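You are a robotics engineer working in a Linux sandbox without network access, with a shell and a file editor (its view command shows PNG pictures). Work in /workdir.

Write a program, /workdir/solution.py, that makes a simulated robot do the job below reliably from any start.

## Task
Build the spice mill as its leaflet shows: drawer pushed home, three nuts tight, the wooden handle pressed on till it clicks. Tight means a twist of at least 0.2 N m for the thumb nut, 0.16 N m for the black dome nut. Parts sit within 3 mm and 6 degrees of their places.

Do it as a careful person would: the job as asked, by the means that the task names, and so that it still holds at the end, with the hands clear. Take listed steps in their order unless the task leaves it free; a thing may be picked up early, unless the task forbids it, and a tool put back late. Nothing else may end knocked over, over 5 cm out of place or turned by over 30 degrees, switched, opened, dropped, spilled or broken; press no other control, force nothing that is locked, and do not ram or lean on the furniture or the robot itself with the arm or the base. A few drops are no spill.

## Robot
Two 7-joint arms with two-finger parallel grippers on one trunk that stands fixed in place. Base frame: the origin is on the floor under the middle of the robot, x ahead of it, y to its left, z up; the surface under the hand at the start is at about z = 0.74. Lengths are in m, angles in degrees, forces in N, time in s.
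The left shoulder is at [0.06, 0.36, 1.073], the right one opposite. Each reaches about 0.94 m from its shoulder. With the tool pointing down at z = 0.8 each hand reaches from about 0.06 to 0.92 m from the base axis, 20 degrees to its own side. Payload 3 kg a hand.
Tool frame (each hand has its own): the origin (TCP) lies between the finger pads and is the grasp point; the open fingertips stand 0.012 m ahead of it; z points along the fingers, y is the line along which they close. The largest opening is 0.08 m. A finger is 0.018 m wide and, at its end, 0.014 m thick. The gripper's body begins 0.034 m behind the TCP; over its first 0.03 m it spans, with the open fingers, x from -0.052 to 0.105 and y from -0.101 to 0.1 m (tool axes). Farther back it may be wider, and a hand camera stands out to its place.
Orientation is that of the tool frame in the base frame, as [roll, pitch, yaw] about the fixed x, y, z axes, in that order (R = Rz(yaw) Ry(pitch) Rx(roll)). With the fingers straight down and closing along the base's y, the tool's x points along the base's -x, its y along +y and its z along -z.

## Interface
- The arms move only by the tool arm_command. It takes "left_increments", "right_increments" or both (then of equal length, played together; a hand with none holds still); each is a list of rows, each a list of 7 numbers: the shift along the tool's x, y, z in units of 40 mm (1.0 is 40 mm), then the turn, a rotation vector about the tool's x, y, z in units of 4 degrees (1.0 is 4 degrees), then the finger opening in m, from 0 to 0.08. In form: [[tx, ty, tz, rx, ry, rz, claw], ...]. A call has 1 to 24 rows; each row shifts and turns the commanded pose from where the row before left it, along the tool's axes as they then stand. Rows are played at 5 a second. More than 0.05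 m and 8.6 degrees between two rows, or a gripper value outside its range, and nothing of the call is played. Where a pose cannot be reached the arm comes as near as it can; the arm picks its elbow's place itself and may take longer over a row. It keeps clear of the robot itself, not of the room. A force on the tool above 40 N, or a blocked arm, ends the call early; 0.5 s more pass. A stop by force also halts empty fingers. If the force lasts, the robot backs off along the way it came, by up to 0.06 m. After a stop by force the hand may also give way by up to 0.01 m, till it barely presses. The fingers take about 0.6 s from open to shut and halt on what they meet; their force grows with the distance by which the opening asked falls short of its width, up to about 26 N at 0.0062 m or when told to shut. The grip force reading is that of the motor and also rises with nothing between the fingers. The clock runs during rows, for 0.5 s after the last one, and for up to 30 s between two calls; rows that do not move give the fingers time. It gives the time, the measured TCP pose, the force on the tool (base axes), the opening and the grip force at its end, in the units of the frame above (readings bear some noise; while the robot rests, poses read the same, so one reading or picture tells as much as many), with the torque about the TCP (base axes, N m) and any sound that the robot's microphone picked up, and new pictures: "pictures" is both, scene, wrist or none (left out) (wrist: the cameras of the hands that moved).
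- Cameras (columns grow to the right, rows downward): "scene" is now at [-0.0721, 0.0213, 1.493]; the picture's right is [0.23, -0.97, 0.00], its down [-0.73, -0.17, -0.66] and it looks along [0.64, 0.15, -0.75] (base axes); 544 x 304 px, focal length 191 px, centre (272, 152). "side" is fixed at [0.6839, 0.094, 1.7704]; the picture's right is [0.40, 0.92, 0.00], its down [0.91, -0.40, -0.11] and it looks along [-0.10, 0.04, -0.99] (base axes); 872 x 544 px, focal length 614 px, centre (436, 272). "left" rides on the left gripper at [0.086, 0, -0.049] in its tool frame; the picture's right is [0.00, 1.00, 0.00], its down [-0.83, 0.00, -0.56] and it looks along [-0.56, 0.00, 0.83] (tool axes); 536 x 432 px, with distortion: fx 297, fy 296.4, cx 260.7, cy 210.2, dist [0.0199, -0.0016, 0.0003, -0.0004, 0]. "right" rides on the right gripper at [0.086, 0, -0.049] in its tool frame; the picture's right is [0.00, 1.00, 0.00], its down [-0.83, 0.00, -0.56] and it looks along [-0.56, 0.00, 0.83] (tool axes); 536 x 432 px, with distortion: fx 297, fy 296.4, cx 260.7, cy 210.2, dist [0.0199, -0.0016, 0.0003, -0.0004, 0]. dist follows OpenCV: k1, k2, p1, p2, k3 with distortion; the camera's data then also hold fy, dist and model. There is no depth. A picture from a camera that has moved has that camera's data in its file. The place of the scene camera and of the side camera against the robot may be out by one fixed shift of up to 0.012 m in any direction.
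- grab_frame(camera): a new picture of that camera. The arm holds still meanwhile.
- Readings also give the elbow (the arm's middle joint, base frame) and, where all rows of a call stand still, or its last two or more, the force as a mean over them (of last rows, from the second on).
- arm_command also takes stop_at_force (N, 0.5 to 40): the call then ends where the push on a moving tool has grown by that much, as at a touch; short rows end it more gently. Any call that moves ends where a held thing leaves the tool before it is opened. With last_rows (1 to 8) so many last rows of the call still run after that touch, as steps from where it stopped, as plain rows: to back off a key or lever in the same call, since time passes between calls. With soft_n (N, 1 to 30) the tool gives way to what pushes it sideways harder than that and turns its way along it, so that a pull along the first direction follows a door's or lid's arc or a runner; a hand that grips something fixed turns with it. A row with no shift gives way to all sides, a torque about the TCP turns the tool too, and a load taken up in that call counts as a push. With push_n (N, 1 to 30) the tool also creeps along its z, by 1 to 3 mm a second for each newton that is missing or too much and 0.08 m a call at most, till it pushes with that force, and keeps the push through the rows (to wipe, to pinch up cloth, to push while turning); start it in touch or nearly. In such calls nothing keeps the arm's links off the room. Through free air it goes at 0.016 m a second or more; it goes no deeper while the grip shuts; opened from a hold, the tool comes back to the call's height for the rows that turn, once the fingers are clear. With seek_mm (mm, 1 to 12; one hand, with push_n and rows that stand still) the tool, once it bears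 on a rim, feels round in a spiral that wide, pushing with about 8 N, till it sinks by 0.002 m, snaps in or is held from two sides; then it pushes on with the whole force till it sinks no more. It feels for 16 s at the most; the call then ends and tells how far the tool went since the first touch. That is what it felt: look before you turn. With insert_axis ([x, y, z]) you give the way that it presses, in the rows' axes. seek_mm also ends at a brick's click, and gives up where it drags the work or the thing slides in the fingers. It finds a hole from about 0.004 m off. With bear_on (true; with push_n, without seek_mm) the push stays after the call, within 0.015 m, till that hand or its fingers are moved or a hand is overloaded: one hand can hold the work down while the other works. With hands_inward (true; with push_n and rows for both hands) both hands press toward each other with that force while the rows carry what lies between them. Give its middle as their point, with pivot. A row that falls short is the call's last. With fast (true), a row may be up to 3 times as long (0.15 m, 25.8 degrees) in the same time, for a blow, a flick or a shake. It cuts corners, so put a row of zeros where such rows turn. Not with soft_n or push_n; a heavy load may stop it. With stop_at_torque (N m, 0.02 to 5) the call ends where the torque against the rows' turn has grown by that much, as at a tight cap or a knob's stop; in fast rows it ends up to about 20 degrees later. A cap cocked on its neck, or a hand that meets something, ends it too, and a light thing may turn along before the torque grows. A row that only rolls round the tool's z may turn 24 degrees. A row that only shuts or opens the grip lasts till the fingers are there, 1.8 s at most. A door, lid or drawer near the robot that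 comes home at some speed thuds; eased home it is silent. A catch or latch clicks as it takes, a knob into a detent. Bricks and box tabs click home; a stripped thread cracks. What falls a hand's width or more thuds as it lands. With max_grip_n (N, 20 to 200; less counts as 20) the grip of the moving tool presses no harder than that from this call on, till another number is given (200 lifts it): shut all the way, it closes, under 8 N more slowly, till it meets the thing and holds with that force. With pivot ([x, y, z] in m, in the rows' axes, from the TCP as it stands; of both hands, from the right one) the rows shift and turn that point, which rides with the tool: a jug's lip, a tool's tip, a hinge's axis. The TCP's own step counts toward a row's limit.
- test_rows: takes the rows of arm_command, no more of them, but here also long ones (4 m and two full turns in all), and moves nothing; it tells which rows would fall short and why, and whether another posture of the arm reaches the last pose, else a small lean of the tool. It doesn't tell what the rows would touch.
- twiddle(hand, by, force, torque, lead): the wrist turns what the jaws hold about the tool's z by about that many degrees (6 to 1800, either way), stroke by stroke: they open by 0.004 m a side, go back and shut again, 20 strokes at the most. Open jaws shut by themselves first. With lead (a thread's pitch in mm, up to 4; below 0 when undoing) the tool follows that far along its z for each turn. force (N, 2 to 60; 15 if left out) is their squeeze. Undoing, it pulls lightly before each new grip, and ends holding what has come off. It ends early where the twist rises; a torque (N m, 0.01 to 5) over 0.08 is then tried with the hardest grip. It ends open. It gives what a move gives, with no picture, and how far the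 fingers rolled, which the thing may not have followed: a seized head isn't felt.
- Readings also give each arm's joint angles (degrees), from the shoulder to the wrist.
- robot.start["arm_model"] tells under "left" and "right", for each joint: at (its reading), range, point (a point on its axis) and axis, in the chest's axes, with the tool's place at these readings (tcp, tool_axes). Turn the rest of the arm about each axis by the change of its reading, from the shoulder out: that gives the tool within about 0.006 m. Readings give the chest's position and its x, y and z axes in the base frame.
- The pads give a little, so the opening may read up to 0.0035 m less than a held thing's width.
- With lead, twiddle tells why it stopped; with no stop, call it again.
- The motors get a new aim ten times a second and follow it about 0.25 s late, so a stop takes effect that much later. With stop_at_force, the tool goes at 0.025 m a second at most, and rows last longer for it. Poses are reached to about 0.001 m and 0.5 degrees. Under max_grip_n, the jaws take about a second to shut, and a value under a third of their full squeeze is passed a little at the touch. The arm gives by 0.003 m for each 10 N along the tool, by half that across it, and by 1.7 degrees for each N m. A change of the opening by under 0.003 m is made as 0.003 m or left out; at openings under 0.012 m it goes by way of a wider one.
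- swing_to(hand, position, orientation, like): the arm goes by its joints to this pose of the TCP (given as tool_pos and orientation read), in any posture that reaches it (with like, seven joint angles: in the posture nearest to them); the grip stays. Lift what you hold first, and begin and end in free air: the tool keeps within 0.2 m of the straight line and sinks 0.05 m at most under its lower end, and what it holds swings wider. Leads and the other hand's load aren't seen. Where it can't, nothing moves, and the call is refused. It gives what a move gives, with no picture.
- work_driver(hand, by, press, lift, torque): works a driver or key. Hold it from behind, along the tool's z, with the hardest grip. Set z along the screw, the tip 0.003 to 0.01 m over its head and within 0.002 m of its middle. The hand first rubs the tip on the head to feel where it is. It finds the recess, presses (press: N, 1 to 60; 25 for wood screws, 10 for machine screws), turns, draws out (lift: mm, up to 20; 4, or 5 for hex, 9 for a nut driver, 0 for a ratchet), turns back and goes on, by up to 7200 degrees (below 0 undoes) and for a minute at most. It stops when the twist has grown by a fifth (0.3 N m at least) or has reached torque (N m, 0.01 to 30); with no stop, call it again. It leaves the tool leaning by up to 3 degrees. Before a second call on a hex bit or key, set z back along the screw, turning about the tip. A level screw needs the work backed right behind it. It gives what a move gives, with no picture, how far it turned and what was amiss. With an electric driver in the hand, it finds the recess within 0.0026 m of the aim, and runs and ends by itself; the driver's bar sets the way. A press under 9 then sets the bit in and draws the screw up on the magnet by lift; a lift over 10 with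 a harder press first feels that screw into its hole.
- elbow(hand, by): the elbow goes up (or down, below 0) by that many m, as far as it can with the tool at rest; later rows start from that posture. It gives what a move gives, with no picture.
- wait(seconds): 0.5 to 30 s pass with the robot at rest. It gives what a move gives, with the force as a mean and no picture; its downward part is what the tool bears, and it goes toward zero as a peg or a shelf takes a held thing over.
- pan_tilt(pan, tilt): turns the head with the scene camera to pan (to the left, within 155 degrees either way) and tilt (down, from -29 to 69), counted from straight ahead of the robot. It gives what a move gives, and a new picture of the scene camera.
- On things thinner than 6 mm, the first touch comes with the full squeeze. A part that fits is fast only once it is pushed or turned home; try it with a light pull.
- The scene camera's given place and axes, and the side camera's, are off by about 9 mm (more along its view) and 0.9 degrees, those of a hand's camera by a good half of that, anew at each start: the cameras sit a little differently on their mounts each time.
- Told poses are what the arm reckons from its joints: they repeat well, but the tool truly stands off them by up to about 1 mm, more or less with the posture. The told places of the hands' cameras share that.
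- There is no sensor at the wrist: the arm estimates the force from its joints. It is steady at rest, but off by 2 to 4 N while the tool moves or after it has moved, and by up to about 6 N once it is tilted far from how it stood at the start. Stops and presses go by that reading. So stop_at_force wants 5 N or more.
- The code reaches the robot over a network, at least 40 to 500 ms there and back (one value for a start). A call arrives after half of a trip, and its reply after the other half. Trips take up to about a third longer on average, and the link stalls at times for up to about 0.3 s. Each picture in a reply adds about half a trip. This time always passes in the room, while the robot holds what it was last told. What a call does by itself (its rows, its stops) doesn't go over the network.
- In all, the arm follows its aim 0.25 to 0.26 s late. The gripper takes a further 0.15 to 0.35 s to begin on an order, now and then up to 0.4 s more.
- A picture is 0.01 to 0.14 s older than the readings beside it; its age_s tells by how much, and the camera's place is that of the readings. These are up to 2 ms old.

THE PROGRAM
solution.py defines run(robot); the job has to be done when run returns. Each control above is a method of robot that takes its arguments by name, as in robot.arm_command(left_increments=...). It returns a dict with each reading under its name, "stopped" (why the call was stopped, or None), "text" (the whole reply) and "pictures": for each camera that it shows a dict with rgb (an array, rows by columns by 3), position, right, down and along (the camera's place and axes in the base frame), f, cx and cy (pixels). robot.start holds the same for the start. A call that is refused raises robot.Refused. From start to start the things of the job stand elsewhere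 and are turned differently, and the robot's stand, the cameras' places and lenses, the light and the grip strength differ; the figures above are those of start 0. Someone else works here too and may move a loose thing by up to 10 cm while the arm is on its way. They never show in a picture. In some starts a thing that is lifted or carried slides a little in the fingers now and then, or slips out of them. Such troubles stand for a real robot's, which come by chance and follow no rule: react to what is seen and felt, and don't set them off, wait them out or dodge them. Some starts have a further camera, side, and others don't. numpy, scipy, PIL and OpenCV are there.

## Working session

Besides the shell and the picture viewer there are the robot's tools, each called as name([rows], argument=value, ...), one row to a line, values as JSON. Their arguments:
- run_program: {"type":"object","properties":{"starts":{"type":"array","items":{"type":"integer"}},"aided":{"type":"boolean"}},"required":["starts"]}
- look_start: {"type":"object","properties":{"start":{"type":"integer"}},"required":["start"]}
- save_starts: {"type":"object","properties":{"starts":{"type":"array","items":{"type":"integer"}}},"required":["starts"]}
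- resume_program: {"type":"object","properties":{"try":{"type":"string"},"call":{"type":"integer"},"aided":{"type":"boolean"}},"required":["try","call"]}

Start 0 reads:
t: 0.0
left_tool_pos: [0.4598, 0.2683, 1.0429]
left_orientation: [-180.0, -0.1, -180.0]
left_contact_force: [0.0, 0.0, 0.0]
left_ft_torque: [0.0, 0.0, 0.0]
left_gripper_width: 0.08
left_finger_force: 0.1
left_joint angles: [5.3, -22.2, 7.4, 146.1, 3.3, 56.0, 10.2]
left_elbow: [0.016, 0.3531, 1.3969]
right_tool_pos: [0.5941, -0.1897, 1.0325]
right_orientation: [180.0, 0.0, 180.0]
right_contact_force: [0.0, 0.0, 0.0]
right_ft_torque: [0.0, 0.0, 0.0]
right_gripper_width: 0.08
right_finger_force: 0.0
right_joint angles: [13.0, 4.4, 4.8, 119.0, -0.5, 56.6, 18.0]
right_elbow: [0.1621, -0.3289, 1.382]
chest position: [0.0, 0.0002, 1.073]
chest axes: [[1.0, 0.0, 0.0], [0.0, 1.0, 0.0], [0.0, 0.0, 1.0]]
head pan, tilt: [13.1, 48.9]
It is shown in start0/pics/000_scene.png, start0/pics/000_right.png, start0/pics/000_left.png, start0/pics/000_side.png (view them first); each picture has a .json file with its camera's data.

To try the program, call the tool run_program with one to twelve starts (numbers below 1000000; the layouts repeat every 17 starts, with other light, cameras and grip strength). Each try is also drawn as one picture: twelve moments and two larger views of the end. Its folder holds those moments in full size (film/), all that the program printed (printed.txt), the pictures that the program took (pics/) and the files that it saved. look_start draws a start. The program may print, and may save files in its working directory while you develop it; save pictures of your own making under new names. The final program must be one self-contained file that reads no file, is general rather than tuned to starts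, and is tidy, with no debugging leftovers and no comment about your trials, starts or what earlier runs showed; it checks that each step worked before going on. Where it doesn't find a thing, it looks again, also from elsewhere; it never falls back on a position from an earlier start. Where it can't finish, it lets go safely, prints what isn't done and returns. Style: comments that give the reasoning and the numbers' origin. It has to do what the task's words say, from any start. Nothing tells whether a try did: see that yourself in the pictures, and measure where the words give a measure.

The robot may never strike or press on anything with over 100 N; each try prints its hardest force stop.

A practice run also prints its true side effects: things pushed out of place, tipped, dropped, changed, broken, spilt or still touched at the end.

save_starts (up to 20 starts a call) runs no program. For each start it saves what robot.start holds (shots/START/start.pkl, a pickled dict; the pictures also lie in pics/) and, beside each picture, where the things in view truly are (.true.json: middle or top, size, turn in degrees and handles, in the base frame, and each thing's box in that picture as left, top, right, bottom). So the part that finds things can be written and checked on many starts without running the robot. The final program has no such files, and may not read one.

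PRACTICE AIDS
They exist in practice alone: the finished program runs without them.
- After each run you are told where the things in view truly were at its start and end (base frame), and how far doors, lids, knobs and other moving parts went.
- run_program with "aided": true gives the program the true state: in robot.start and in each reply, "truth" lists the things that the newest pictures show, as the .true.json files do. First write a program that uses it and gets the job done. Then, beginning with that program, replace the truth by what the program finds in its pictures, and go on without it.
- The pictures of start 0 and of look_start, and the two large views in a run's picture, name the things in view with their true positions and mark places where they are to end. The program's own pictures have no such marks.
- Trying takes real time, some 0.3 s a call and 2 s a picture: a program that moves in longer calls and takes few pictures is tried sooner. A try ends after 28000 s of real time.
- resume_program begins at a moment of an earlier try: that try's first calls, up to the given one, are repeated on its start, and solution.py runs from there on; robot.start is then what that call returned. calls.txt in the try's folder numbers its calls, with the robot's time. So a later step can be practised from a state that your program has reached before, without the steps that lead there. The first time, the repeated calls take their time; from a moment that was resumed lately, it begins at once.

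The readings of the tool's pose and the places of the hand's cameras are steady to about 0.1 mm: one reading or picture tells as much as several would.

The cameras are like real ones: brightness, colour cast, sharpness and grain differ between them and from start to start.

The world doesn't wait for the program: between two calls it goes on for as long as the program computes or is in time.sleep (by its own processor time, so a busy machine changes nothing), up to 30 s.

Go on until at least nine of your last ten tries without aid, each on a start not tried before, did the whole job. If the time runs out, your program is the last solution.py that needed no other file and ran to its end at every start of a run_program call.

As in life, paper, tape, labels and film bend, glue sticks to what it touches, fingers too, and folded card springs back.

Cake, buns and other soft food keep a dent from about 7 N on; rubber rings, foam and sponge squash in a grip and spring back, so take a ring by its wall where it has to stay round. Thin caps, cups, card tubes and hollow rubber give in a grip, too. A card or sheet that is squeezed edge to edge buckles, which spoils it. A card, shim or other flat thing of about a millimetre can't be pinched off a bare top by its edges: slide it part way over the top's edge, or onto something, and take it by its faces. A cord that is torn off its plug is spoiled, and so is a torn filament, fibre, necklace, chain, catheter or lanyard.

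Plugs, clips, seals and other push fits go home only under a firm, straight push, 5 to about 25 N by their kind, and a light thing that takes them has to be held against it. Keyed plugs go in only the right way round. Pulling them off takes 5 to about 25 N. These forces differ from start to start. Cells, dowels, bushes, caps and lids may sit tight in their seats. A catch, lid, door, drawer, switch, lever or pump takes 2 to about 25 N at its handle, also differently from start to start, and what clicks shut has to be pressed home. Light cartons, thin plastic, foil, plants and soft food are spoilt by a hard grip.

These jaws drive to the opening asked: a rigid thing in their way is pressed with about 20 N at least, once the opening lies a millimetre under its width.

```bash
cd /workdir; ls -laR . | head -50; cat start0/pics/*.json
```

```text
.:
total 16
drwxr-xr-x  4 agent agent 4096 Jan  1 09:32 .
drwxr-xr-x 22 root  root  4096 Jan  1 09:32 ..
drwxr-xr-x  2 agent agent 4096 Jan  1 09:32 pics
drwxr-xr-x  3 agent agent 4096 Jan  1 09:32 start0

./pics:
total 8
drwxr-xr-x 2 agent agent 4096 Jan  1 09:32 .
drwxr-xr-x 4 agent agent 4096 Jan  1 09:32 ..

./start0:
total 12
drwxr-xr-x 3 agent agent 4096 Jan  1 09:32 .
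drwxr-xr-x 4 agent agent 4096 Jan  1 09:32 ..
drwxr-xr-x 2 agent agent 4096 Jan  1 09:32 pics

./start0/pics:
total 1584
drwxr-xr-x 2 agent agent   4096 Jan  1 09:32 .
drwxr-xr-x 3 agent agent   4096 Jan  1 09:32 ..
-rw-r--r-- 1 agent agent    273 Jan  1  1970 000_left.json
-rw-r--r-- 1 agent agent 279244 Jan  1  1970 000_left.png
-rw-r--r-- 1 agent agent    275 Jan  1  1970 000_right.json
-rw-r--r-- 1 agent agent 357836 Jan  1  1970 000_right.png
-rw-r--r-- 1 agent agent    198 Jan  1  1970 000_scene.json
-rw-r--r-- 1 agent agent 243726 Jan  1  1970 000_scene.png
-rw-r--r-- 1 agent agent    195 Jan  1  1970 000_side.json
-rw-r--r-- 1 agent agent 707848 Jan  1  1970 000_side.png
{"position": [0.374, 0.2685, 1.0909], "right": [0.0002, 1.0, 0.0014], "down": [0.8275, -0.0009, 0.5615], "along": [0.5615, 0.0011, -0.8275], "f": 297.0, "cx": 260.7, "cy": 210.2, "fy": 296.4, "dist": [0.0199, -0.0016, 0.0003, -0.0004, 0], "model": "radial", "age_s": 0.049}{"position": [0.5072, -0.1893, 1.0814], "right": [-0.0009, 1.0, 0.0001], "down": [0.8265, 0.0008, 0.5629], "along": [0.5629, 0.0006, -0.8265], "f": 297.0, "cx": 260.7, "cy": 210.2, "fy": 296.4, "dist": [0.0199, -0.0016, 0.0003, -0.0004, 0], "model": "radial", "age_s": 0.029}{"position": [-0.0721, 0.0213, 1.493], "right": [0.2263, -0.9741, 0.0], "down": [-0.7336, -0.1704, -0.6579], "along": [0.6408, 0.1489, -0.7531], "f": 191.4, "cx": 272.0, "cy": 152.0, "age_s": 0.038}{"position": [0.6839, 0.094, 1.7704], "right": [0.4013, 0.9159, 0.0], "down": [0.9102, -0.3988, -0.1122], "along": [-0.1027, 0.045, -0.9937], "f": 614.3, "cx": 436.0, "cy": 272.0, "age_s": 0.047}
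```

View /workdir/start0/pics/000_scene.png

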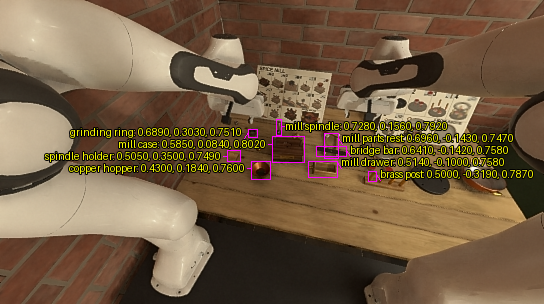

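View /workdir/start0/pics/000_side.png

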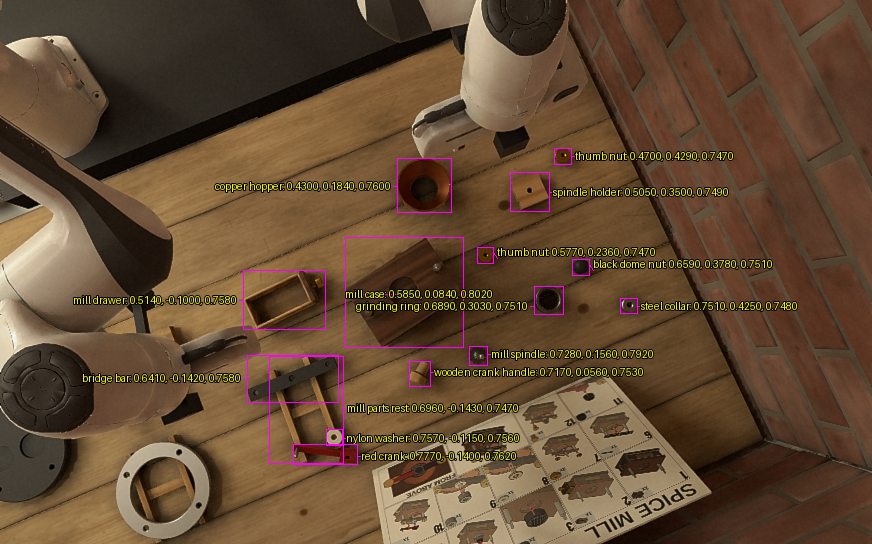

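View /workdir/start0/pics/000_left.png

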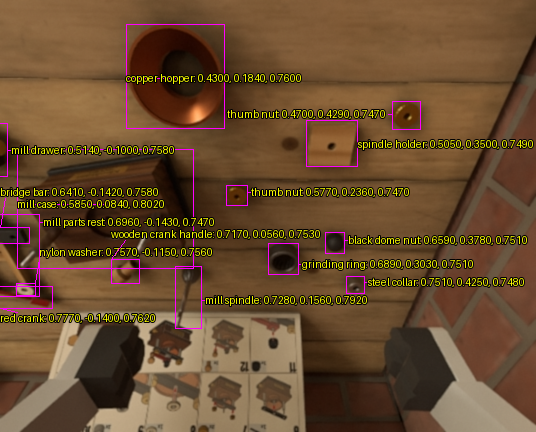

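View /workdir/start0/pics/000_right.png

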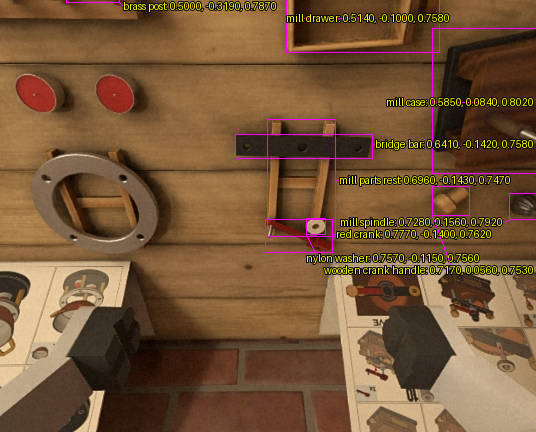

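save_starts(starts=[0,1,2,3,4,5,6,7,8,9,10,11,12,13,14,15,16])

```text
shots/0: start.pkl, pics/000_scene.true.json, pics/000_right.true.json, pics/000_left.true.json, pics/000_side.true.json
shots/1: start.pkl, pics/000_scene.true.json, pics/000_right.true.json, pics/000_left.true.json, pics/000_side.true.json
shots/2: start.pkl, pics/000_scene.true.json, pics/000_right.true.json, pics/000_left.true.json, pics/000_side.true.json
shots/3: start.pkl, pics/000_scene.true.json, pics/000_right.true.json, pics/000_left.true.json, pics/000_side.true.json
shots/4: start.pkl, pics/000_scene.true.json, pics/000_right.true.json, pics/000_left.true.json, pics/000_side.true.json
shots/5: start.pkl, pics/000_scene.true.json, pics/000_right.true.json, pics/000_left.true.json, pics/000_side.true.json
shots/6: start.pkl, pics/000_scene.true.json, pics/000_right.true.json, pics/000_left.true.json, pics/000_side.true.json
shots/7: start.pkl, pics/000_scene.true.json, pics/000_right.true.json, pics/000_left.true.json, pics/000_side.true.json
shots/8: start.pkl, pics/000_scene.true.json, pics/000_right.true.json, pics/000_left.true.json, pics/000_side.true.json
shots/9: start.pkl, pics/000_scene.true.json, pics/000_right.true.json, pics/000_left.true.json, pics/000_side.true.json
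shots/10: start.pkl, pics/000_scene.true.json, pics/000_right.true.json, pics/000_left.true.json, pics/000_side.true.json
shots/11: start.pkl, pics/000_scene.true.json, pics/000_right.true.json, pics/000_left.true.json, pics/000_side.true.json
shots/12: start.pkl, pics/000_scene.true.json, pics/000_right.true.json, pics/000_left.true.json, pics/000_side.true.json
shots/13: start.pkl, pics/000_scene.true.json, pics/000_right.true.json, pics/000_left.true.json, pics/000_side.true.json
shots/14: start.pkl, pics/000_scene.true.json, pics/000_right.true.json, pics/000_left.true.json, pics/000_side.true.json
shots/15: start.pkl, pics/000_scene.true.json, pics/000_right.true.json, pics/000_left.true.json, pics/000_side.true.json
shots/16: start.pkl, pics/000_scene.true.json, pics/000_right.true.json, pics/000_left.true.json, pics/000_side.true.json
```

```bash
cd /workdir; nproc; free -g; python3 -c "
import sys, numpy, scipy, cv2, PIL; print(sys.version, numpy.__version__, scipy.__version__, cv2.__version__, PIL.__version__)"; pip list 2>/dev/null | head -50; which gcc g++ cc
```

```text
2
               total        used        free      shared  buff/cache   available
Mem:               3           0           3           0           0           3
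Swap:              0           0           0
3.13.15 (main, Aug  5 2026, 12:25:43) [GCC 15.3.0] 2.3.5 1.16.1 4.12.0 12.3.0which: no gcc in (/usr/local/sbin:/usr/local/bin:/usr/sbin:/usr/bin:/sbin:/bin)
which: no g++ in (/usr/local/sbin:/usr/local/bin:/usr/sbin:/usr/bin:/sbin:/bin)
which: no cc in (/usr/local/sbin:/usr/local/bin:/usr/sbin:/usr/bin:/sbin:/bin)
```

```bash
cd /workdir; ls shots/0/pics; for c in scene side left right; do echo $c; cat shots/0/pics/000_$c.true.json; echo; done; python3 -c "
import pickle
d=pickle.load(open('shots/0/start.pkl','rb'))
for k,v in d.items():
    if k=='pictures':
        for c,p in v.items(): print(c,{a:(b if a!='rgb' else b.shape) for a,b in p.items()})
    else: print(k,v)
"
```

```text
000_left.json
000_left.png
000_left.true.json
000_right.json
000_right.png
000_right.true.json
000_scene.json
000_scene.png
000_scene.true.json
000_side.json
000_side.png
000_side.true.json
scene
{"time_s": 0.0, "things": [{"name": "mill case", "centre": [0.585, 0.084, 0.802], "size": [0.156, 0.11, 0.125], "yaw": -80.0, "tilt": 0, "foot_top_z": [0.74, 0.865], "box": [272, 136, 304, 162]}, {"name": "mill drawer", "centre": [0.514, -0.1, 0.758], "size": [0.129, 0.056, 0.036], "yaw": 93.0, "tilt": 0, "foot_top_z": [0.74, 0.776], "box": [308, 161, 337, 177]}, {"name": "grinding ring", "centre": [0.689, 0.303, 0.751], "size": [0.046, 0.046, 0.022], "yaw": -73.0, "tilt": 0, "foot_top_z": [0.74, 0.762], "box": [248, 129, 257, 137]}, {"name": "mill spindle", "centre": [0.728, 0.156, 0.792], "size": [0.031, 0.031, 0.105], "yaw": 79.0, "tilt": 0, "foot_top_z": [0.74, 0.845], "box": [276, 119, 281, 135]}, {"name": "copper hopper", "centre": [0.43, 0.184, 0.76], "size": [0.092, 0.09, 0.04], "yaw": 43.0, "tilt": 0, "foot_top_z": [0.74, 0.78], "box": [251, 161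, 270, 179]}, {"name": "bridge bar", "centre": [0.641, -0.142, 0.758], "size": [0.152, 0.022, 0.008], "yaw": -91.0, "tilt": 0, "foot_top_z": [0.754, 0.762], "box": [316, 146, 346, 156]}, {"name": "nylon washer", "centre": [0.757, -0.115, 0.756], "size": [0.026, 0.026, 0.004], "yaw": -91.0, "tilt": 0, "foot_top_z": [0.754, 0.758]}, {"name": "steel collar", "centre": [0.751, 0.425, 0.748], "size": [0.025, 0.025, 0.016], "yaw": -64.0, "tilt": 0, "foot_top_z": [0.74, 0.756]}, {"name": "red crank", "centre": [0.777, -0.14, 0.762], "size": [0.103, 0.024, 0.022], "yaw": -122.0, "tilt": 37, "foot_top_z": [0.74, 0.785]}, {"name": "thumb nut", "centre": [0.577, 0.236, 0.747], "size": [0.027, 0.027, 0.015], "yaw": 72.0, "tilt": 0, "foot_top_z": [0.74, 0.755]}, {"name": "thumb nut", "centre": [0.47, 0.429, 0.747], "size": [0.027, 0.027, 0.015], "yaw": -26.0, "tilt": 0, "foot_top_z": [0.74, 0.755]}, {"name": "black dome nut", "centre": [0.659, 0.378, 0.751], "size": [0.026, 0.026, 0.022], "yaw": -41.0, "tilt": 0, "foot_top_z": [0.74, 0.762]}, {"name": "wooden crank handle", "centre": [0.717, 0.056, 0.753], "size": [0.028, 0.028, 0.036], "yaw": 128.0, "tilt": 78, "foot_top_z": [0.735, 0.77]}, {"name": "brass post", "centre": [0.5, -0.319, 0.787], "size": [0.014, 0.014, 0.073], "yaw": -90.0, "tilt": 0, "foot_top_z": [0.75, 0.823], "box": [368, 171, 376, 181]}, {"name": "mill parts rest", "centre": [0.696, -0.143, 0.747], "size": [0.07, 0.16, 0.014], "yaw": -91.0, "tilt": 0, "foot_top_z": [0.74, 0.754], "box": [324, 133, 338, 158]}, {"name": "spindle holder", "centre": [0.505, 0.35, 0.749], "size": [0.05, 0.05, 0.018], "yaw": -90.0, "tilt": 0, "foot_top_z": [0.74, 0.758], "box": [227, 150, 240, 161]}]}
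side
{"time_s": 0.0, "things": [{"name": "mill case", "centre": [0.585, 0.084, 0.802], "size": [0.156, 0.11, 0.125], "yaw": -80.0, "tilt": 0, "foot_top_z": [0.74, 0.865], "box": [345, 237, 463, 347]}, {"name": "mill drawer", "centre": [0.514, -0.1, 0.758], "size": [0.129, 0.056, 0.036], "yaw": 93.0, "tilt": 0, "foot_top_z": [0.74, 0.776], "box": [243, 270, 325, 329]}, {"name": "grinding ring", "centre": [0.689, 0.303, 0.751], "size": [0.046, 0.046, 0.022], "yaw": -73.0, "tilt": 0, "foot_top_z": [0.74, 0.762], "box": [534, 286, 563, 314]}, {"name": "mill spindle", "centre": [0.728, 0.156, 0.792], "size": [0.031, 0.031, 0.105], "yaw": 79.0, "tilt": 0, "foot_top_z": [0.74, 0.845], "box": [469, 346, 487, 365]}, {"name": "copper hopper", "centre": [0.43, 0.184, 0.76], "size": [0.092, 0.09, 0.04], "yaw": 43.0, "tilt": 0, "foot_top_z": [0.74, 0.78], "box": [397, 158, 451, 212]}, {"name": "bridge bar", "centre": [0.641, -0.142, 0.758], "size": [0.152, 0.022, 0.008], "yaw": -91.0, "tilt": 0, "foot_top_z": [0.754, 0.762], "box": [247, 355, 338, 402]}, {"name": "nylon washer", "centre": [0.757, -0.115, 0.756], "size": [0.026, 0.026, 0.004], "yaw": -91.0, "tilt": 0, "foot_top_z": [0.754, 0.758], "box": [326, 429, 342, 445]}, {"name": "steel collar", "centre": [0.751, 0.425, 0.748], "size": [0.025, 0.025, 0.016], "yaw": -64.0, "tilt": 0, "foot_top_z": [0.74, 0.756], "box": [620, 298, 637, 313]}, {"name": "red crank", "centre": [0.777, -0.14, 0.762], "size": [0.103, 0.024, 0.022], "yaw": -122.0, "tilt": 37, "foot_top_z": [0.74, 0.785], "box": [293, 444, 357, 464]}, {"name": "thumb nut", "centre": [0.577, 0.236, 0.747], "size": [0.027, 0.027, 0.015], "yaw": 72.0, "tilt": 0, "foot_top_z": [0.74, 0.755], "box": [477, 247, 493, 263]}, {"name": "thumb nut", "centre": [0.47, 0.429, 0.747],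 "size": [0.027, 0.027, 0.015], "yaw": -26.0, "tilt": 0, "foot_top_z": [0.74, 0.755], "box": [554, 148, 571, 164]}, {"name": "black dome nut", "centre": [0.659, 0.378, 0.751], "size": [0.026, 0.026, 0.022], "yaw": -41.0, "tilt": 0, "foot_top_z": [0.74, 0.762], "box": [572, 259, 589, 275]}, {"name": "wooden crank handle", "centre": [0.717, 0.056, 0.753], "size": [0.028, 0.028, 0.036], "yaw": 128.0, "tilt": 78, "foot_top_z": [0.735, 0.77], "box": [409, 361, 430, 386]}, {"name": "brass post", "centre": [0.5, -0.319, 0.787], "size": [0.014, 0.014, 0.073], "yaw": -90.0, "tilt": 0, "foot_top_z": [0.75, 0.823]}, {"name": "mill parts rest", "centre": [0.696, -0.143, 0.747], "size": [0.07, 0.16, 0.014], "yaw": -91.0, "tilt": 0, "foot_top_z": [0.74, 0.754], "box": [269, 356, 343, 463]}, {"name": "spindle holder", "centre": [0.505, 0.35, 0.749], "size": [0.05, 0.05, 0.018], "yaw": -90.0, "tilt": 0, "foot_top_z": [0.74, 0.758], "box": [510, 172, 549, 211]}]}
left
{"time_s": 0.0, "things": [{"name": "mill case", "centre": [0.585, 0.084, 0.802], "size": [0.156, 0.11, 0.125], "yaw": -80.0, "tilt": 0, "foot_top_z": [0.74, 0.865], "box": [17, 149, 193, 268]}, {"name": "mill drawer", "centre": [0.514, -0.1, 0.758], "size": [0.129, 0.056, 0.036], "yaw": 93.0, "tilt": 0, "foot_top_z": [0.74, 0.776], "box": [-18, 123, 7, 176]}, {"name": "grinding ring", "centre": [0.689, 0.303, 0.751], "size": [0.046, 0.046, 0.022], "yaw": -73.0, "tilt": 0, "foot_top_z": [0.74, 0.762], "box": [268, 243, 298, 274]}, {"name": "mill spindle", "centre": [0.728, 0.156, 0.792], "size": [0.031, 0.031, 0.105], "yaw": 79.0, "tilt": 0, "foot_top_z": [0.74, 0.845], "box": [175, 266, 201, 328]}, {"name": "copper hopper", "centre": [0.43, 0.184, 0.76], "size": [0.092, 0.09, 0.04], "yaw": 43.0, "tilt": 0, "foot_top_z": [0.74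, 0.78], "box": [126, 24, 224, 128]}, {"name": "bridge bar", "centre": [0.641, -0.142, 0.758], "size": [0.152, 0.022, 0.008], "yaw": -91.0, "tilt": 0, "foot_top_z": [0.754, 0.762], "box": [-18, 227, 29, 243]}, {"name": "nylon washer", "centre": [0.757, -0.115, 0.756], "size": [0.026, 0.026, 0.004], "yaw": -91.0, "tilt": 0, "foot_top_z": [0.754, 0.758], "box": [16, 283, 35, 295]}, {"name": "steel collar", "centre": [0.751, 0.425, 0.748], "size": [0.025, 0.025, 0.016], "yaw": -64.0, "tilt": 0, "foot_top_z": [0.74, 0.756], "box": [346, 276, 364, 293]}, {"name": "red crank", "centre": [0.777, -0.14, 0.762], "size": [0.103, 0.024, 0.022], "yaw": -122.0, "tilt": 37, "foot_top_z": [0.74, 0.785], "box": [-18, 286, 52, 308]}, {"name": "thumb nut", "centre": [0.577, 0.236, 0.747], "size": [0.027, 0.027, 0.015], "yaw": 72.0, "tilt": 0, "foot_top_z": [0.74, 0.755], "box": [226, 185, 247, 205]}, {"name": "thumb nut", "centre": [0.47, 0.429, 0.747], "size": [0.027, 0.027, 0.015], "yaw": -26.0, "tilt": 0, "foot_top_z": [0.74, 0.755], "box": [392, 101, 420, 129]}, {"name": "black dome nut", "centre": [0.659, 0.378, 0.751], "size": [0.026, 0.026, 0.022], "yaw": -41.0, "tilt": 0, "foot_top_z": [0.74, 0.762], "box": [325, 232, 344, 253]}, {"name": "wooden crank handle", "centre": [0.717, 0.056, 0.753], "size": [0.028, 0.028, 0.036], "yaw": 128.0, "tilt": 78, "foot_top_z": [0.735, 0.77], "box": [111, 259, 139, 283]}, {"name": "brass post", "centre": [0.5, -0.319, 0.787], "size": [0.014, 0.014, 0.073], "yaw": -90.0, "tilt": 0, "foot_top_z": [0.75, 0.823]}, {"name": "mill parts rest", "centre": [0.696, -0.143, 0.747], "size": [0.07, 0.16, 0.014], "yaw": -91.0, "tilt": 0, "foot_top_z": [0.74, 0.754], "box": [-18, 214, 39, 296]}, {"name": "spindle holder", "centre": [0.505, 0.35, 0.749], "size":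 [0.05, 0.05, 0.018], "yaw": -90.0, "tilt": 0, "foot_top_z": [0.74, 0.758], "box": [306, 120, 357, 166]}]}
right
{"time_s": 0.0, "things": [{"name": "mill case", "centre": [0.585, 0.084, 0.802], "size": [0.156, 0.11, 0.125], "yaw": -80.0, "tilt": 0, "foot_top_z": [0.74, 0.865], "box": [432, 28, 540, 173]}, {"name": "mill drawer", "centre": [0.514, -0.1, 0.758], "size": [0.129, 0.056, 0.036], "yaw": 93.0, "tilt": 0, "foot_top_z": [0.74, 0.776], "box": [286, -14, 439, 52]}, {"name": "grinding ring", "centre": [0.689, 0.303, 0.751], "size": [0.046, 0.046, 0.022], "yaw": -73.0, "tilt": 0, "foot_top_z": [0.74, 0.762]}, {"name": "mill spindle", "centre": [0.728, 0.156, 0.792], "size": [0.031, 0.031, 0.105], "yaw": 79.0, "tilt": 0, "foot_top_z": [0.74, 0.845], "box": [509, 193, 539, 219]}, {"name": "copper hopper", "centre": [0.43, 0.184, 0.76], "size": [0.092, 0.09, 0.04], "yaw": 43.0, "tilt": 0, "foot_top_z": [0.74, 0.78]}, {"name": "bridge bar", "centre": [0.641, -0.142, 0.758], "size": [0.152, 0.022, 0.008], "yaw": -91.0, "tilt": 0, "foot_top_z": [0.754, 0.762], "box": [235, 134, 372, 158]}, {"name": "nylon washer", "centre": [0.757, -0.115, 0.756], "size": [0.026, 0.026, 0.004], "yaw": -91.0, "tilt": 0, "foot_top_z": [0.754, 0.758], "box": [306, 218, 325, 234]}, {"name": "steel collar", "centre": [0.751, 0.425, 0.748], "size": [0.025, 0.025, 0.016], "yaw": -64.0, "tilt": 0, "foot_top_z": [0.74, 0.756]}, {"name": "red crank", "centre": [0.777, -0.14, 0.762], "size": [0.103, 0.024, 0.022], "yaw": -122.0, "tilt": 37, "foot_top_z": [0.74, 0.785], "box": [265, 219, 332, 252]}, {"name": "thumb nut", "centre": [0.577, 0.236, 0.747], "size": [0.027, 0.027, 0.015], "yaw": 72.0, "tilt": 0, "foot_top_z": [0.74, 0.755]}, {"name": "thumb nut", "centre": [0.47, 0.429, 0.747], "size": [0.027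, 0.027, 0.015], "yaw": -26.0, "tilt": 0, "foot_top_z": [0.74, 0.755]}, {"name": "black dome nut", "centre": [0.659, 0.378, 0.751], "size": [0.026, 0.026, 0.022], "yaw": -41.0, "tilt": 0, "foot_top_z": [0.74, 0.762]}, {"name": "wooden crank handle", "centre": [0.717, 0.056, 0.753], "size": [0.028, 0.028, 0.036], "yaw": 128.0, "tilt": 78, "foot_top_z": [0.735, 0.77], "box": [432, 186, 469, 215]}, {"name": "brass post", "centre": [0.5, -0.319, 0.787], "size": [0.014, 0.014, 0.073], "yaw": -90.0, "tilt": 0, "foot_top_z": [0.75, 0.823], "box": [66, -15, 119, 2]}, {"name": "mill parts rest", "centre": [0.696, -0.143, 0.747], "size": [0.07, 0.16, 0.014], "yaw": -91.0, "tilt": 0, "foot_top_z": [0.74, 0.754], "box": [267, 119, 335, 236]}, {"name": "spindle holder", "centre": [0.505, 0.35, 0.749], "size": [0.05, 0.05, 0.018], "yaw": -90.0, "tilt": 0, "foot_top_z": [0.74, 0.758]}]}
stopped None
text t: 0.0
left_tool_pos: [0.4598, 0.2683, 1.0429]
left_orientation: [-180.0, -0.1, -180.0]
left_contact_force: [0.0, 0.0, 0.0]
left_ft_torque: [0.0, 0.0, 0.0]
left_gripper_width: 0.08
left_finger_force: 0.1
left_joint angles: [5.3, -22.2, 7.4, 146.1, 3.3, 56.0, 10.2]
left_elbow: [0.016, 0.3531, 1.3969]
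right_tool_pos: [0.5941, -0.1897, 1.0325]
right_orientation: [180.0, 0.0, 180.0]
right_contact_force: [0.0, 0.0, 0.0]
right_ft_torque: [0.0, 0.0, 0.0]
right_gripper_width: 0.08
right_finger_force: 0.0
right_joint angles: [13.0, 4.4, 4.8, 119.0, -0.5, 56.6, 18.0]
right_elbow: [0.1621, -0.3289, 1.382]
chest position: [0.0, 0.0002, 1.073]
chest axes: [[1.0, 0.0, 0.0], [0.0, 1.0, 0.0], [0.0, 0.0, 1.0]]
head pan, tilt: [13.1, 48.9]
t 0.0
left_tool_pos [0.4598, 0.2683, 1.0429]
left_orientation [-180.0, -0.1, -180.0]
left_contact_force [0.0, 0.0, 0.0]
left_ft_torque [0.0, 0.0, 0.0]
left_gripper_width 0.08
left_finger_force 0.1
left_joint angles [5.3, -22.2, 7.4, 146.1, 3.3, 56.0, 10.2]
left_elbow [0.016, 0.3531, 1.3969]
right_tool_pos [0.5941, -0.1897, 1.0325]
right_orientation [180.0, 0.0, 180.0]
right_contact_force [0.0, 0.0, 0.0]
right_ft_torque [0.0, 0.0, 0.0]
right_gripper_width 0.08
right_finger_force 0.0
right_joint angles [13.0, 4.4, 4.8, 119.0, -0.5, 56.6, 18.0]
right_elbow [0.1621, -0.3289, 1.382]
chest position [0.0, 0.0002, 1.073]
chest axes [[1.0, 0.0, 0.0], [0.0, 1.0, 0.0], [0.0, 0.0, 1.0]]
head pan, tilt [13.1, 48.9]
scene {'position': array([-0.0721,  0.0213,  1.493 ]), 'right': array([ 0.2263, -0.9741,  0.    ]), 'down': array([-0.7336, -0.1704, -0.6579]), 'along': array([ 0.6408,  0.1489, -0.7531]), 'f': 191.4, 'cx': 272.0, 'cy': 152.0, 'age_s': 0.038, 'rgb': (304, 544, 3)}
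right {'position': array([ 0.5072, -0.1893,  1.0814]), 'right': array([-9.e-04,  1.e+00,  1.e-04]), 'down': array([8.265e-01, 8.000e-04, 5.629e-01]), 'along': array([ 5.629e-01,  6.000e-04, -8.265e-01]), 'f': 297.0, 'cx': 260.7, 'cy': 210.2, 'fy': 296.4, 'dist': array([ 0.0199, -0.0016,  0.0003, -0.0004,  0.    ]), 'model': 'radial', 'age_s': 0.029, 'rgb': (432, 536, 3)}
left {'position': array([0.374 , 0.2685, 1.0909]), 'right': array([2.0e-04, 1.0e+00, 1.4e-03]), 'down': array([ 0.8275, -0.0009,  0.5615]), 'along': array([ 0.5615,  0.0011, -0.8275]), 'f': 297.0, 'cx': 260.7, 'cy': 210.2, 'fy': 296.4, 'dist': array([ 0.0199, -0.0016,  0.0003, -0.0004,  0.    ]), 'model': 'radial', 'age_s': 0.049, 'rgb': (432, 536, 3)}
side {'position': array([0.6839, 0.094 , 1.7704]), 'right': array([0.4013, 0.9159, 0.    ]), 'down': array([ 0.9102, -0.3988, -0.1122]), 'along': array([-0.1027,  0.045 , -0.9937]), 'f': 614.3, 'cx': 436.0, 'cy': 272.0, 'age_s': 0.047, 'rgb': (544, 872, 3)}
arm_model {'left': {'at': [5.27, -22.16, 7.39, 146.05, 3.32, 56.05, 10.25], 'range': [[-164.0, 164.0], [-99.0, 99.0], [-164.0, 164.0], [6.0, 174.0], [-164.0, 164.0], [-33.0, 179.0], [-209.0, 119.0]], 'point': [[0.06, 0.36, 0.0], [0.06, 0.36, 0.0], [-0.0587, 0.3709, 0.2927], [0.0158, 0.3534, 0.3235], [0.3735, 0.2839, 0.177], [0.3735, 0.2839, 0.177], [0.46, 0.2683, 0.0699]], 'axis': [[0.0, 0.0, -1.0], [0.0918, 0.9958, 0.0], [0.3756, -0.0346, -0.9261], [0.2096, 0.9766, 0.0485], [-0.8157, 0.1473, 0.5594], [0.1781, 0.984, 0.0005], [0.001, -0.0007, 1.0]], 'slides': [False, False, False, False, False, False, False], 'tcp': [0.4599, 0.2684, -0.0301], 'tool_axes': [[-1.0, 0.0002, 0.001], [0.0002, 1.0, 0.0007], [-0.001, 0.0007, -1.0]]}, 'right': {'at': [12.99, 4.41, 4.79, 118.96, -0.47, 56.6, 18.0], 'range': [[-164.0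, 164.0], [-99.0, 99.0], [-164.0, 164.0], [6.0, 174.0], [-164.0, 164.0], [-33.0, 179.0], [-209.0, 119.0]], 'point': [[0.06, -0.36, 0.0], [0.06, -0.36, 0.0], [0.0837, -0.3545, 0.3151], [0.162, -0.3294, 0.3087], [0.5104, -0.2168, 0.1665], [0.5104, -0.2168, 0.1665], [0.5941, -0.1896, 0.0595]], 'axis': [[0.0, 0.0, 1.0], [-0.2248, 0.9744, 0.0], [0.075, 0.0173, 0.997], [-0.3051, 0.9523, 0.0064], [0.7943, 0.2582, -0.5499], [-0.3094, 0.9509, -0.0004], [0.0007, -0.0002, -1.0]], 'slides': [False, False, False, False, False, False, False], 'tcp': [0.5942, -0.1896, -0.0405], 'tool_axes': [[-1.0, -0.0004, -0.0007], [-0.0004, 1.0, -0.0002], [0.0007, -0.0002, -1.0]]}}
```

View /workdir/shots/0/pics/000_side.png

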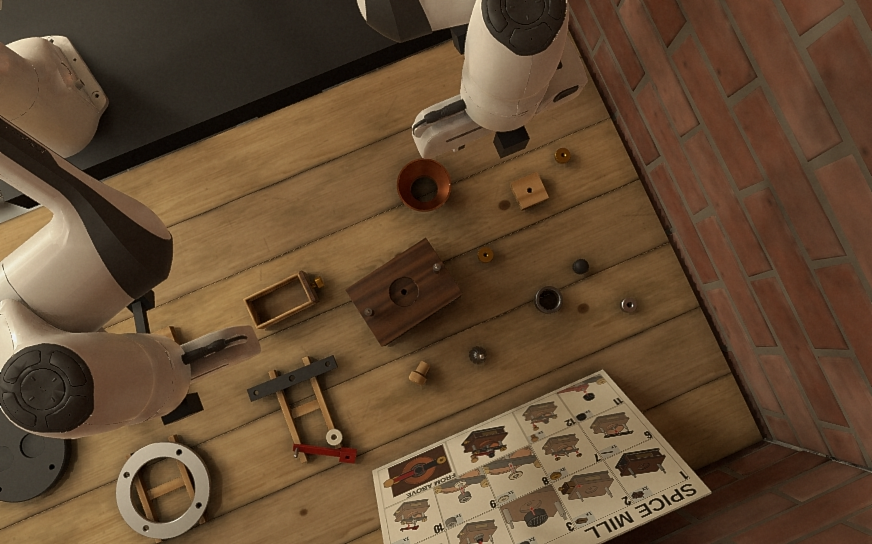

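```bash
cd /workdir; cat > tt.py <<'E'
import json,glob,pickle,sys
for s in range(17):
    th={}
    for c in ['scene','side','left','right']:
        try: d=json.load(open(f'shots/{s}/pics/000_{c}.true.json'))
        except: continue
        T=d['things']
    p=pickle.load(open(f'shots/{s}/start.pkl','rb'))
    print('==',s,list(p['pictures']),p['left_tool_pos'],p['right_tool_pos'],p['chest position'])
    for t in T: print('  ',t['name'],t['centre'],t['size'],t['yaw'],t['tilt'],t['foot_top_z'])
E
python3 tt.py | head -130
```

```text
== 0 ['scene', 'right', 'left', 'side'] [0.4598, 0.2683, 1.0429] [0.5941, -0.1897, 1.0325] [0.0, 0.0002, 1.073]
   mill case [0.585, 0.084, 0.802] [0.156, 0.11, 0.125] -80.0 0 [0.74, 0.865]
   mill drawer [0.514, -0.1, 0.758] [0.129, 0.056, 0.036] 93.0 0 [0.74, 0.776]
   grinding ring [0.689, 0.303, 0.751] [0.046, 0.046, 0.022] -73.0 0 [0.74, 0.762]
   mill spindle [0.728, 0.156, 0.792] [0.031, 0.031, 0.105] 79.0 0 [0.74, 0.845]
   copper hopper [0.43, 0.184, 0.76] [0.092, 0.09, 0.04] 43.0 0 [0.74, 0.78]
   bridge bar [0.641, -0.142, 0.758] [0.152, 0.022, 0.008] -91.0 0 [0.754, 0.762]
   nylon washer [0.757, -0.115, 0.756] [0.026, 0.026, 0.004] -91.0 0 [0.754, 0.758]
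   steel collar [0.751, 0.425, 0.748] [0.025, 0.025, 0.016] -64.0 0 [0.74, 0.756]
   red crank [0.777, -0.14, 0.762] [0.103, 0.024, 0.022] -122.0 37 [0.74, 0.785]
   thumb nut [0.577, 0.236, 0.747] [0.027, 0.027, 0.015] 72.0 0 [0.74, 0.755]
   thumb nut [0.47, 0.429, 0.747] [0.027, 0.027, 0.015] -26.0 0 [0.74, 0.755]
   black dome nut [0.659, 0.378, 0.751] [0.026, 0.026, 0.022] -41.0 0 [0.74, 0.762]
   wooden crank handle [0.717, 0.056, 0.753] [0.028, 0.028, 0.036] 128.0 78 [0.735, 0.77]
   brass post [0.5, -0.319, 0.787] [0.014, 0.014, 0.073] -90.0 0 [0.75, 0.823]
   mill parts rest [0.696, -0.143, 0.747] [0.07, 0.16, 0.014] -91.0 0 [0.74, 0.754]
   spindle holder [0.505, 0.35, 0.749] [0.05, 0.05, 0.018] -90.0 0 [0.74, 0.758]
== 1 ['scene', 'right', 'left', 'side'] [0.4702, 0.3887, 1.0838] [0.5611, -0.1582, 1.0864] [-0.0001, -0.0001, 1.0729]
   mill case [0.512, 0.049, 0.802] [0.156, 0.11, 0.125] -165.0 0 [0.74, 0.865]
   mill drawer [0.701, 0.131, 0.758] [0.129, 0.056, 0.036] -12.0 0 [0.74, 0.776]
   grinding ring [0.57, 0.183, 0.751] [0.046, 0.046, 0.022] 152.0 0 [0.74, 0.762]
   mill spindle [0.566, 0.425, 0.792] [0.031, 0.031, 0.105] 45.0 0 [0.74, 0.845]
   copper hopper [0.663, 0.462, 0.76] [0.092, 0.09, 0.04] -14.0 0 [0.74, 0.78]
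   bridge bar [0.597, -0.13, 0.758] [0.152, 0.022, 0.008] -85.0 0 [0.754, 0.762]
   nylon washer [0.709, -0.09, 0.756] [0.026, 0.026, 0.004] -85.0 0 [0.754, 0.758]
   steel collar [0.345, 0.35, 0.748] [0.025, 0.025, 0.016] -6.0 0 [0.74, 0.756]
   red crank [0.492, -0.097, 0.751] [0.103, 0.024, 0.022] 114.0 0 [0.74, 0.762]
   thumb nut [0.616, 0.342, 0.747] [0.027, 0.027, 0.015] 131.0 0 [0.74, 0.755]
   thumb nut [0.809, 0.394, 0.747] [0.027, 0.027, 0.015] -124.0 0 [0.74, 0.755]
   black dome nut [0.598, 0.262, 0.751] [0.026, 0.026, 0.022] 100.0 0 [0.74, 0.762]
   wooden crank handle [0.776, 0.009, 0.753] [0.028, 0.028, 0.036] -95.0 78 [0.735, 0.77]
   spindle holder [0.505, 0.35, 0.749] [0.05, 0.05, 0.018] -90.0 0 [0.74, 0.758]
   brass post [0.5, -0.319, 0.787] [0.014, 0.014, 0.073] -90.0 0 [0.75, 0.823]
   mill parts rest [0.652, -0.125, 0.747] [0.07, 0.16, 0.014] -85.0 0 [0.74, 0.754]
== 2 ['scene', 'right', 'left', 'side'] [0.4544, 0.4385, 1.04] [0.647, -0.0087, 1.0314] [0.0, -0.0001, 1.0731]
   mill case [0.48, 0.229, 0.802] [0.156, 0.11, 0.125] -69.0 0 [0.74, 0.865]
   mill drawer [0.401, 0.021, 0.758] [0.129, 0.056, 0.036] 156.0 0 [0.74, 0.776]
   grinding ring [0.664, 0.179, 0.751] [0.046, 0.046, 0.022] -7.0 0 [0.74, 0.762]
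   mill spindle [0.555, 0.477, 0.792] [0.031, 0.031, 0.105] -56.0 0 [0.74, 0.845]
   copper hopper [0.84, 0.546, 0.76] [0.092, 0.09, 0.04] -19.0 0 [0.74, 0.78]
   bridge bar [0.651, -0.005, 0.758] [0.152, 0.022, 0.008] -104.0 0 [0.754, 0.762]
   nylon washer [0.77, -0.003, 0.756] [0.026, 0.026, 0.004] -104.0 0 [0.754, 0.758]
   steel collar [0.737, 0.497, 0.748] [0.025, 0.025, 0.016] 134.0 0 [0.74, 0.756]
   red crank [0.731, -0.083, 0.761] [0.103, 0.024, 0.022] -104.0 11 [0.74, 0.782]
   thumb nut [0.669, 0.495, 0.747] [0.027, 0.027, 0.015] -137.0 0 [0.74, 0.755]
   thumb nut [0.598, 0.162, 0.747] [0.027, 0.027, 0.015] 46.0 0 [0.74, 0.755]
   black dome nut [0.899, 0.429, 0.751] [0.026, 0.026, 0.022] -152.0 0 [0.74, 0.762]
   wooden crank handle [0.651, 0.245, 0.753] [0.028, 0.028, 0.036] -162.0 78 [0.735, 0.77]
   mill parts rest [0.704, -0.018, 0.747] [0.07, 0.16, 0.014] -104.0 0 [0.74, 0.754]
   spindle holder [0.596, 0.443, 0.749] [0.05, 0.05, 0.018] -103.0 0 [0.74, 0.758]
   brass post [0.55, -0.219, 0.787] [0.014, 0.014, 0.073] -90.0 0 [0.75, 0.823]
== 3 ['scene', 'right', 'left', 'side'] [0.4361, 0.3974, 1.0558] [0.4839, 0.0365, 1.0693] [0.0001, -0.0001, 1.073]
   mill case [0.545, 0.148, 0.802] [0.156, 0.11, 0.125] -87.0 0 [0.74, 0.865]
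   mill drawer [0.483, -0.016, 0.758] [0.129, 0.056, 0.036] 4.0 0 [0.74, 0.776]
   grinding ring [0.388, 0.197, 0.751] [0.046, 0.046, 0.022] 104.0 0 [0.74, 0.762]
   mill spindle [0.757, 0.48, 0.792] [0.031, 0.031, 0.105] 52.0 0 [0.74, 0.845]
   copper hopper [0.699, 0.243, 0.76] [0.092, 0.09, 0.04] 7.0 0 [0.74, 0.78]
   bridge bar [0.662, -0.03, 0.758] [0.152, 0.022, 0.008] -87.0 0 [0.754, 0.762]
   nylon washer [0.775, 0.006, 0.756] [0.026, 0.026, 0.004] -87.0 0 [0.754, 0.758]
   steel collar [0.394, 0.372, 0.748] [0.025, 0.025, 0.016] 117.0 0 [0.74, 0.756]
   red crank [0.782, -0.085, 0.755] [0.103, 0.024, 0.022] -148.0 39 [0.737, 0.773]
   thumb nut [0.648, 0.41, 0.747] [0.027, 0.027, 0.015] -140.0 0 [0.74, 0.755]
   thumb nut [0.792, 0.489, 0.747] [0.027, 0.027, 0.015] 144.0 0 [0.74, 0.755]
   black dome nut [0.748, 0.37, 0.751] [0.026, 0.026, 0.022] 72.0 0 [0.74, 0.762]
   wooden crank handle [0.593, 0.336, 0.753] [0.028, 0.028, 0.036] -51.0 78 [0.735, 0.77]
   spindle holder [0.505, 0.45, 0.749] [0.05, 0.05, 0.018] -90.0 0 [0.74, 0.758]
   brass post [0.5, -0.219, 0.787] [0.014, 0.014, 0.073] -90.0 0 [0.75, 0.823]
   mill parts rest [0.717, -0.027, 0.747] [0.07, 0.16, 0.014] -87.0 0 [0.74, 0.754]
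== 4 ['scene', 'right', 'left', 'side'] [0.5497, 0.3063, 1.0654] [0.5139, -0.11, 1.0838] [0.0, -0.0, 1.0732]
   mill case [0.484, 0.02, 0.802] [0.156, 0.11, 0.125] -120.0 0 [0.74, 0.865]
   mill drawer [0.44, -0.174, 0.758] [0.129, 0.056, 0.036] -59.0 0 [0.74, 0.776]
   grinding ring [0.623, 0.046, 0.751] [0.046, 0.046, 0.022] -143.0 0 [0.74, 0.762]
   mill spindle [0.445, 0.212, 0.792] [0.031, 0.031, 0.105] -26.0 0 [0.74, 0.845]
   copper hopper [0.569, 0.223, 0.76] [0.092, 0.09, 0.04] -116.0 0 [0.74, 0.78]
   bridge bar [0.616, -0.161, 0.758] [0.152, 0.022, 0.008] -81.0 0 [0.754, 0.762]
   nylon washer [0.725, -0.115, 0.756] [0.026, 0.026, 0.004] -81.0 0 [0.754, 0.758]
   steel collar [0.724, 0.455, 0.748] [0.025, 0.025, 0.016] -14.0 0 [0.74, 0.756]
   red crank [0.784, -0.188, 0.751] [0.103, 0.024, 0.022] -120.0 0 [0.74, 0.762]
   thumb nut [0.642, 0.329, 0.747] [0.027, 0.027, 0.015] -89.0 0 [0.74, 0.755]
   thumb nut [0.75, 0.015, 0.747] [0.027, 0.027, 0.015] -37.0 0 [0.74, 0.755]
   black dome nut [0.67, 0.402, 0.751] [0.026, 0.026, 0.022] -59.0 0 [0.74, 0.762]
   wooden crank handle [0.702, 0.098, 0.753] [0.028, 0.028, 0.036] 118.0 78 [0.735, 0.77]
   spindle holder [0.505, 0.35, 0.749] [0.05, 0.05, 0.018] -90.0 0 [0.74, 0.758]
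   brass post [0.5, -0.319, 0.787] [0.014, 0.014, 0.073] -90.0 0 [0.75, 0.823]
   mill parts rest [0.67, -0.153, 0.747] [0.07, 0.16, 0.014] -81.0 0 [0.74, 0.754]
== 5 ['scene', 'right', 'left', 'side'] [0.574, 0.3627, 1.0899] [0.5631, -0.1342, 1.062] [0.0, -0.0002, 1.073]
   mill case [0.51, -0.015, 0.802] [0.156, 0.11, 0.125] 1.0 0 [0.74, 0.865]
   mill drawer [0.415, 0.21, 0.758] [0.129, 0.056, 0.036] -95.0 0 [0.74, 0.776]
   grinding ring [0.662, 0.349, 0.751] [0.046, 0.046, 0.022] -114.0 0 [0.74, 0.762]
   mill spindle [0.556, 0.363, 0.792] [0.031, 0.031, 0.105] -174.0 0 [0.74, 0.845]
   copper hopper [0.693, 0.129, 0.76] [0.092, 0.09, 0.04] -175.0 0 [0.74, 0.78]
   bridge bar [0.626, -0.149, 0.758] [0.152, 0.022, 0.008] -91.0 0 [0.754, 0.762]
   nylon washer [0.741, -0.121, 0.756] [0.026, 0.026, 0.004] -91.0 0 [0.754, 0.758]
   steel collar [0.642, 0.22, 0.748] [0.025, 0.025, 0.016] -61.0 0 [0.74, 0.756]
   red crank [0.724, -0.074, 0.751] [0.103, 0.024, 0.022] -149.0 0 [0.74, 0.762]
   thumb nut [0.411, 0.472, 0.747] [0.027, 0.027, 0.015] -54.0 0 [0.74, 0.755]
   thumb nut [0.764, 0.282, 0.747] [0.027, 0.027, 0.015] 68.0 0 [0.74, 0.755]
   black dome nut [0.531, 0.206, 0.751] [0.026, 0.026, 0.022] 154.0 0 [0.74, 0.762]
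   wooden crank handle [0.642, 0.044, 0.753] [0.028, 0.028, 0.036] 69.0 78 [0.735, 0.77]
   mill parts rest [0.681, -0.15, 0.747] [0.07, 0.16, 0.014] -91.0 0 [0.74, 0.754]
   brass post [0.5, -0.319, 0.787] [0.014, 0.014, 0.073] -90.0 0 [0.75, 0.823]
   spindle holder [0.505, 0.35, 0.749] [0.05, 0.05, 0.018] -90.0 0 [0.74, 0.758]
== 6 ['scene', 'right', 'left', 'side'] [0.5429, 0.4233, 1.0095] [0.4833, -0.0418, 1.0068] [-0.0002, 0.0001, 1.0728]
   mill case [0.551, 0.094, 0.802] [0.156, 0.11, 0.125] 6.0 0 [0.74, 0.865]
   mill drawer [0.762, 0.077, 0.758] [0.129, 0.056, 0.036] -84.0 0 [0.74, 0.776]
   grinding ring [0.361, 0.152, 0.751] [0.046, 0.046, 0.022] -131.0 0 [0.74, 0.762]
   mill spindle [0.7, 0.439, 0.792] [0.031, 0.031, 0.105] -148.0 0 [0.74, 0.845]
   copper hopper [0.743, 0.253, 0.76] [0.092, 0.09, 0.04] 13.0 0 [0.74, 0.78]
   bridge bar [0.553, -0.17, 0.758] [0.152, 0.022, 0.008] -69.0 0 [0.754, 0.762]
   nylon washer [0.649, -0.101, 0.756] [0.026, 0.026, 0.004] -69.0 0 [0.754, 0.758]
   steel collar [0.381, 0.301, 0.748] [0.025, 0.025, 0.016] 57.0 0 [0.74, 0.756]
   red crank [0.495, -0.018, 0.751] [0.103, 0.024, 0.022] 160.0 0 [0.74, 0.762]
   thumb nut [0.774, 0.429, 0.747] [0.027, 0.027, 0.015] 71.0 0 [0.74, 0.755]
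   thumb nut [0.499, 0.465, 0.747] [0.027, 0.027, 0.015] 136.0 0 [0.74, 0.755]
   black dome nut [0.64, 0.394, 0.751] [0.026, 0.026, 0.022] 90.0 0 [0.74, 0.762]
   wooden crank handle [0.637, 0.226, 0.753] [0.028, 0.028, 0.036] 49.0 78 [0.735, 0.77]
   spindle holder [0.505, 0.35, 0.749] [0.05, 0.05, 0.018] -90.0 0 [0.74, 0.758]
   mill parts rest [0.604, -0.15, 0.747] [0.07, 0.16, 0.014] -69.0 0 [0.74, 0.754]
   brass post [0.5, -0.319, 0.787] [0.014, 0.014, 0.073] -90.0 0 [0.75, 0.823]
== 7 ['scene', 'right', 'left', 'side'] [0.4372, 0.368, 1.0099] [0.5323, -0.1125, 1.0662] [0.0001, -0.0001, 1.0729]
   mill case [0.733, 0.12, 0.802] [0.156, 0.11, 0.125] -13.0 0 [0.74, 0.865]
   mill drawer [0.56, -0.123, 0.758] [0.129, 0.056, 0.036] 128.0 0 [0.74, 0.776]
   grinding ring [0.596, 0.283, 0.751] [0.046, 0.046, 0.022] 143.0 0 [0.74, 0.762]
   mill spindle [0.514, 0.388, 0.792] [0.031, 0.031, 0.105] 130.0 0 [0.74, 0.845]
   copper hopper [0.757, 0.312, 0.76] [0.092, 0.09, 0.04] -165.0 0 [0.74, 0.78]
   bridge bar [0.75, -0.079, 0.758] [0.152, 0.022, 0.008] -94.0 0 [0.754, 0.762]
   nylon washer [0.867, -0.057, 0.756] [0.026, 0.026, 0.004] -94.0 0 [0.754, 0.758]
   steel collar [0.758, 0.5, 0.748] [0.025, 0.025, 0.016] 30.0 0 [0.74, 0.756]
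   red crank [0.539, 0.11, 0.751] [0.103, 0.024, 0.022] 145.0 0 [0.74, 0.762]
   thumb nut [0.701, 0.406, 0.747] [0.027, 0.027, 0.015] -3.0 0 [0.74, 0.755]
```

```bash
cd /workdir; python3 -c "
from PIL import Image
for k in range(3):
    M=Image.new('RGB',(872*2,544*3))
    for i in range(6):
        s=1+k*6+i
        try: M.paste(Image.open(f'shots/{s}/pics/000_side.png').resize((872,544)),((i%2)*872,(i//2)*544))
        except Exception as e: print(e)
    M.save(f'pics/side_m{k}.png')
"
```

```text
[Errno 2] No such file or directory: 'shots/17/pics/000_side.png'
[Errno 2] No such file or directory: 'shots/18/pics/000_side.png'
```

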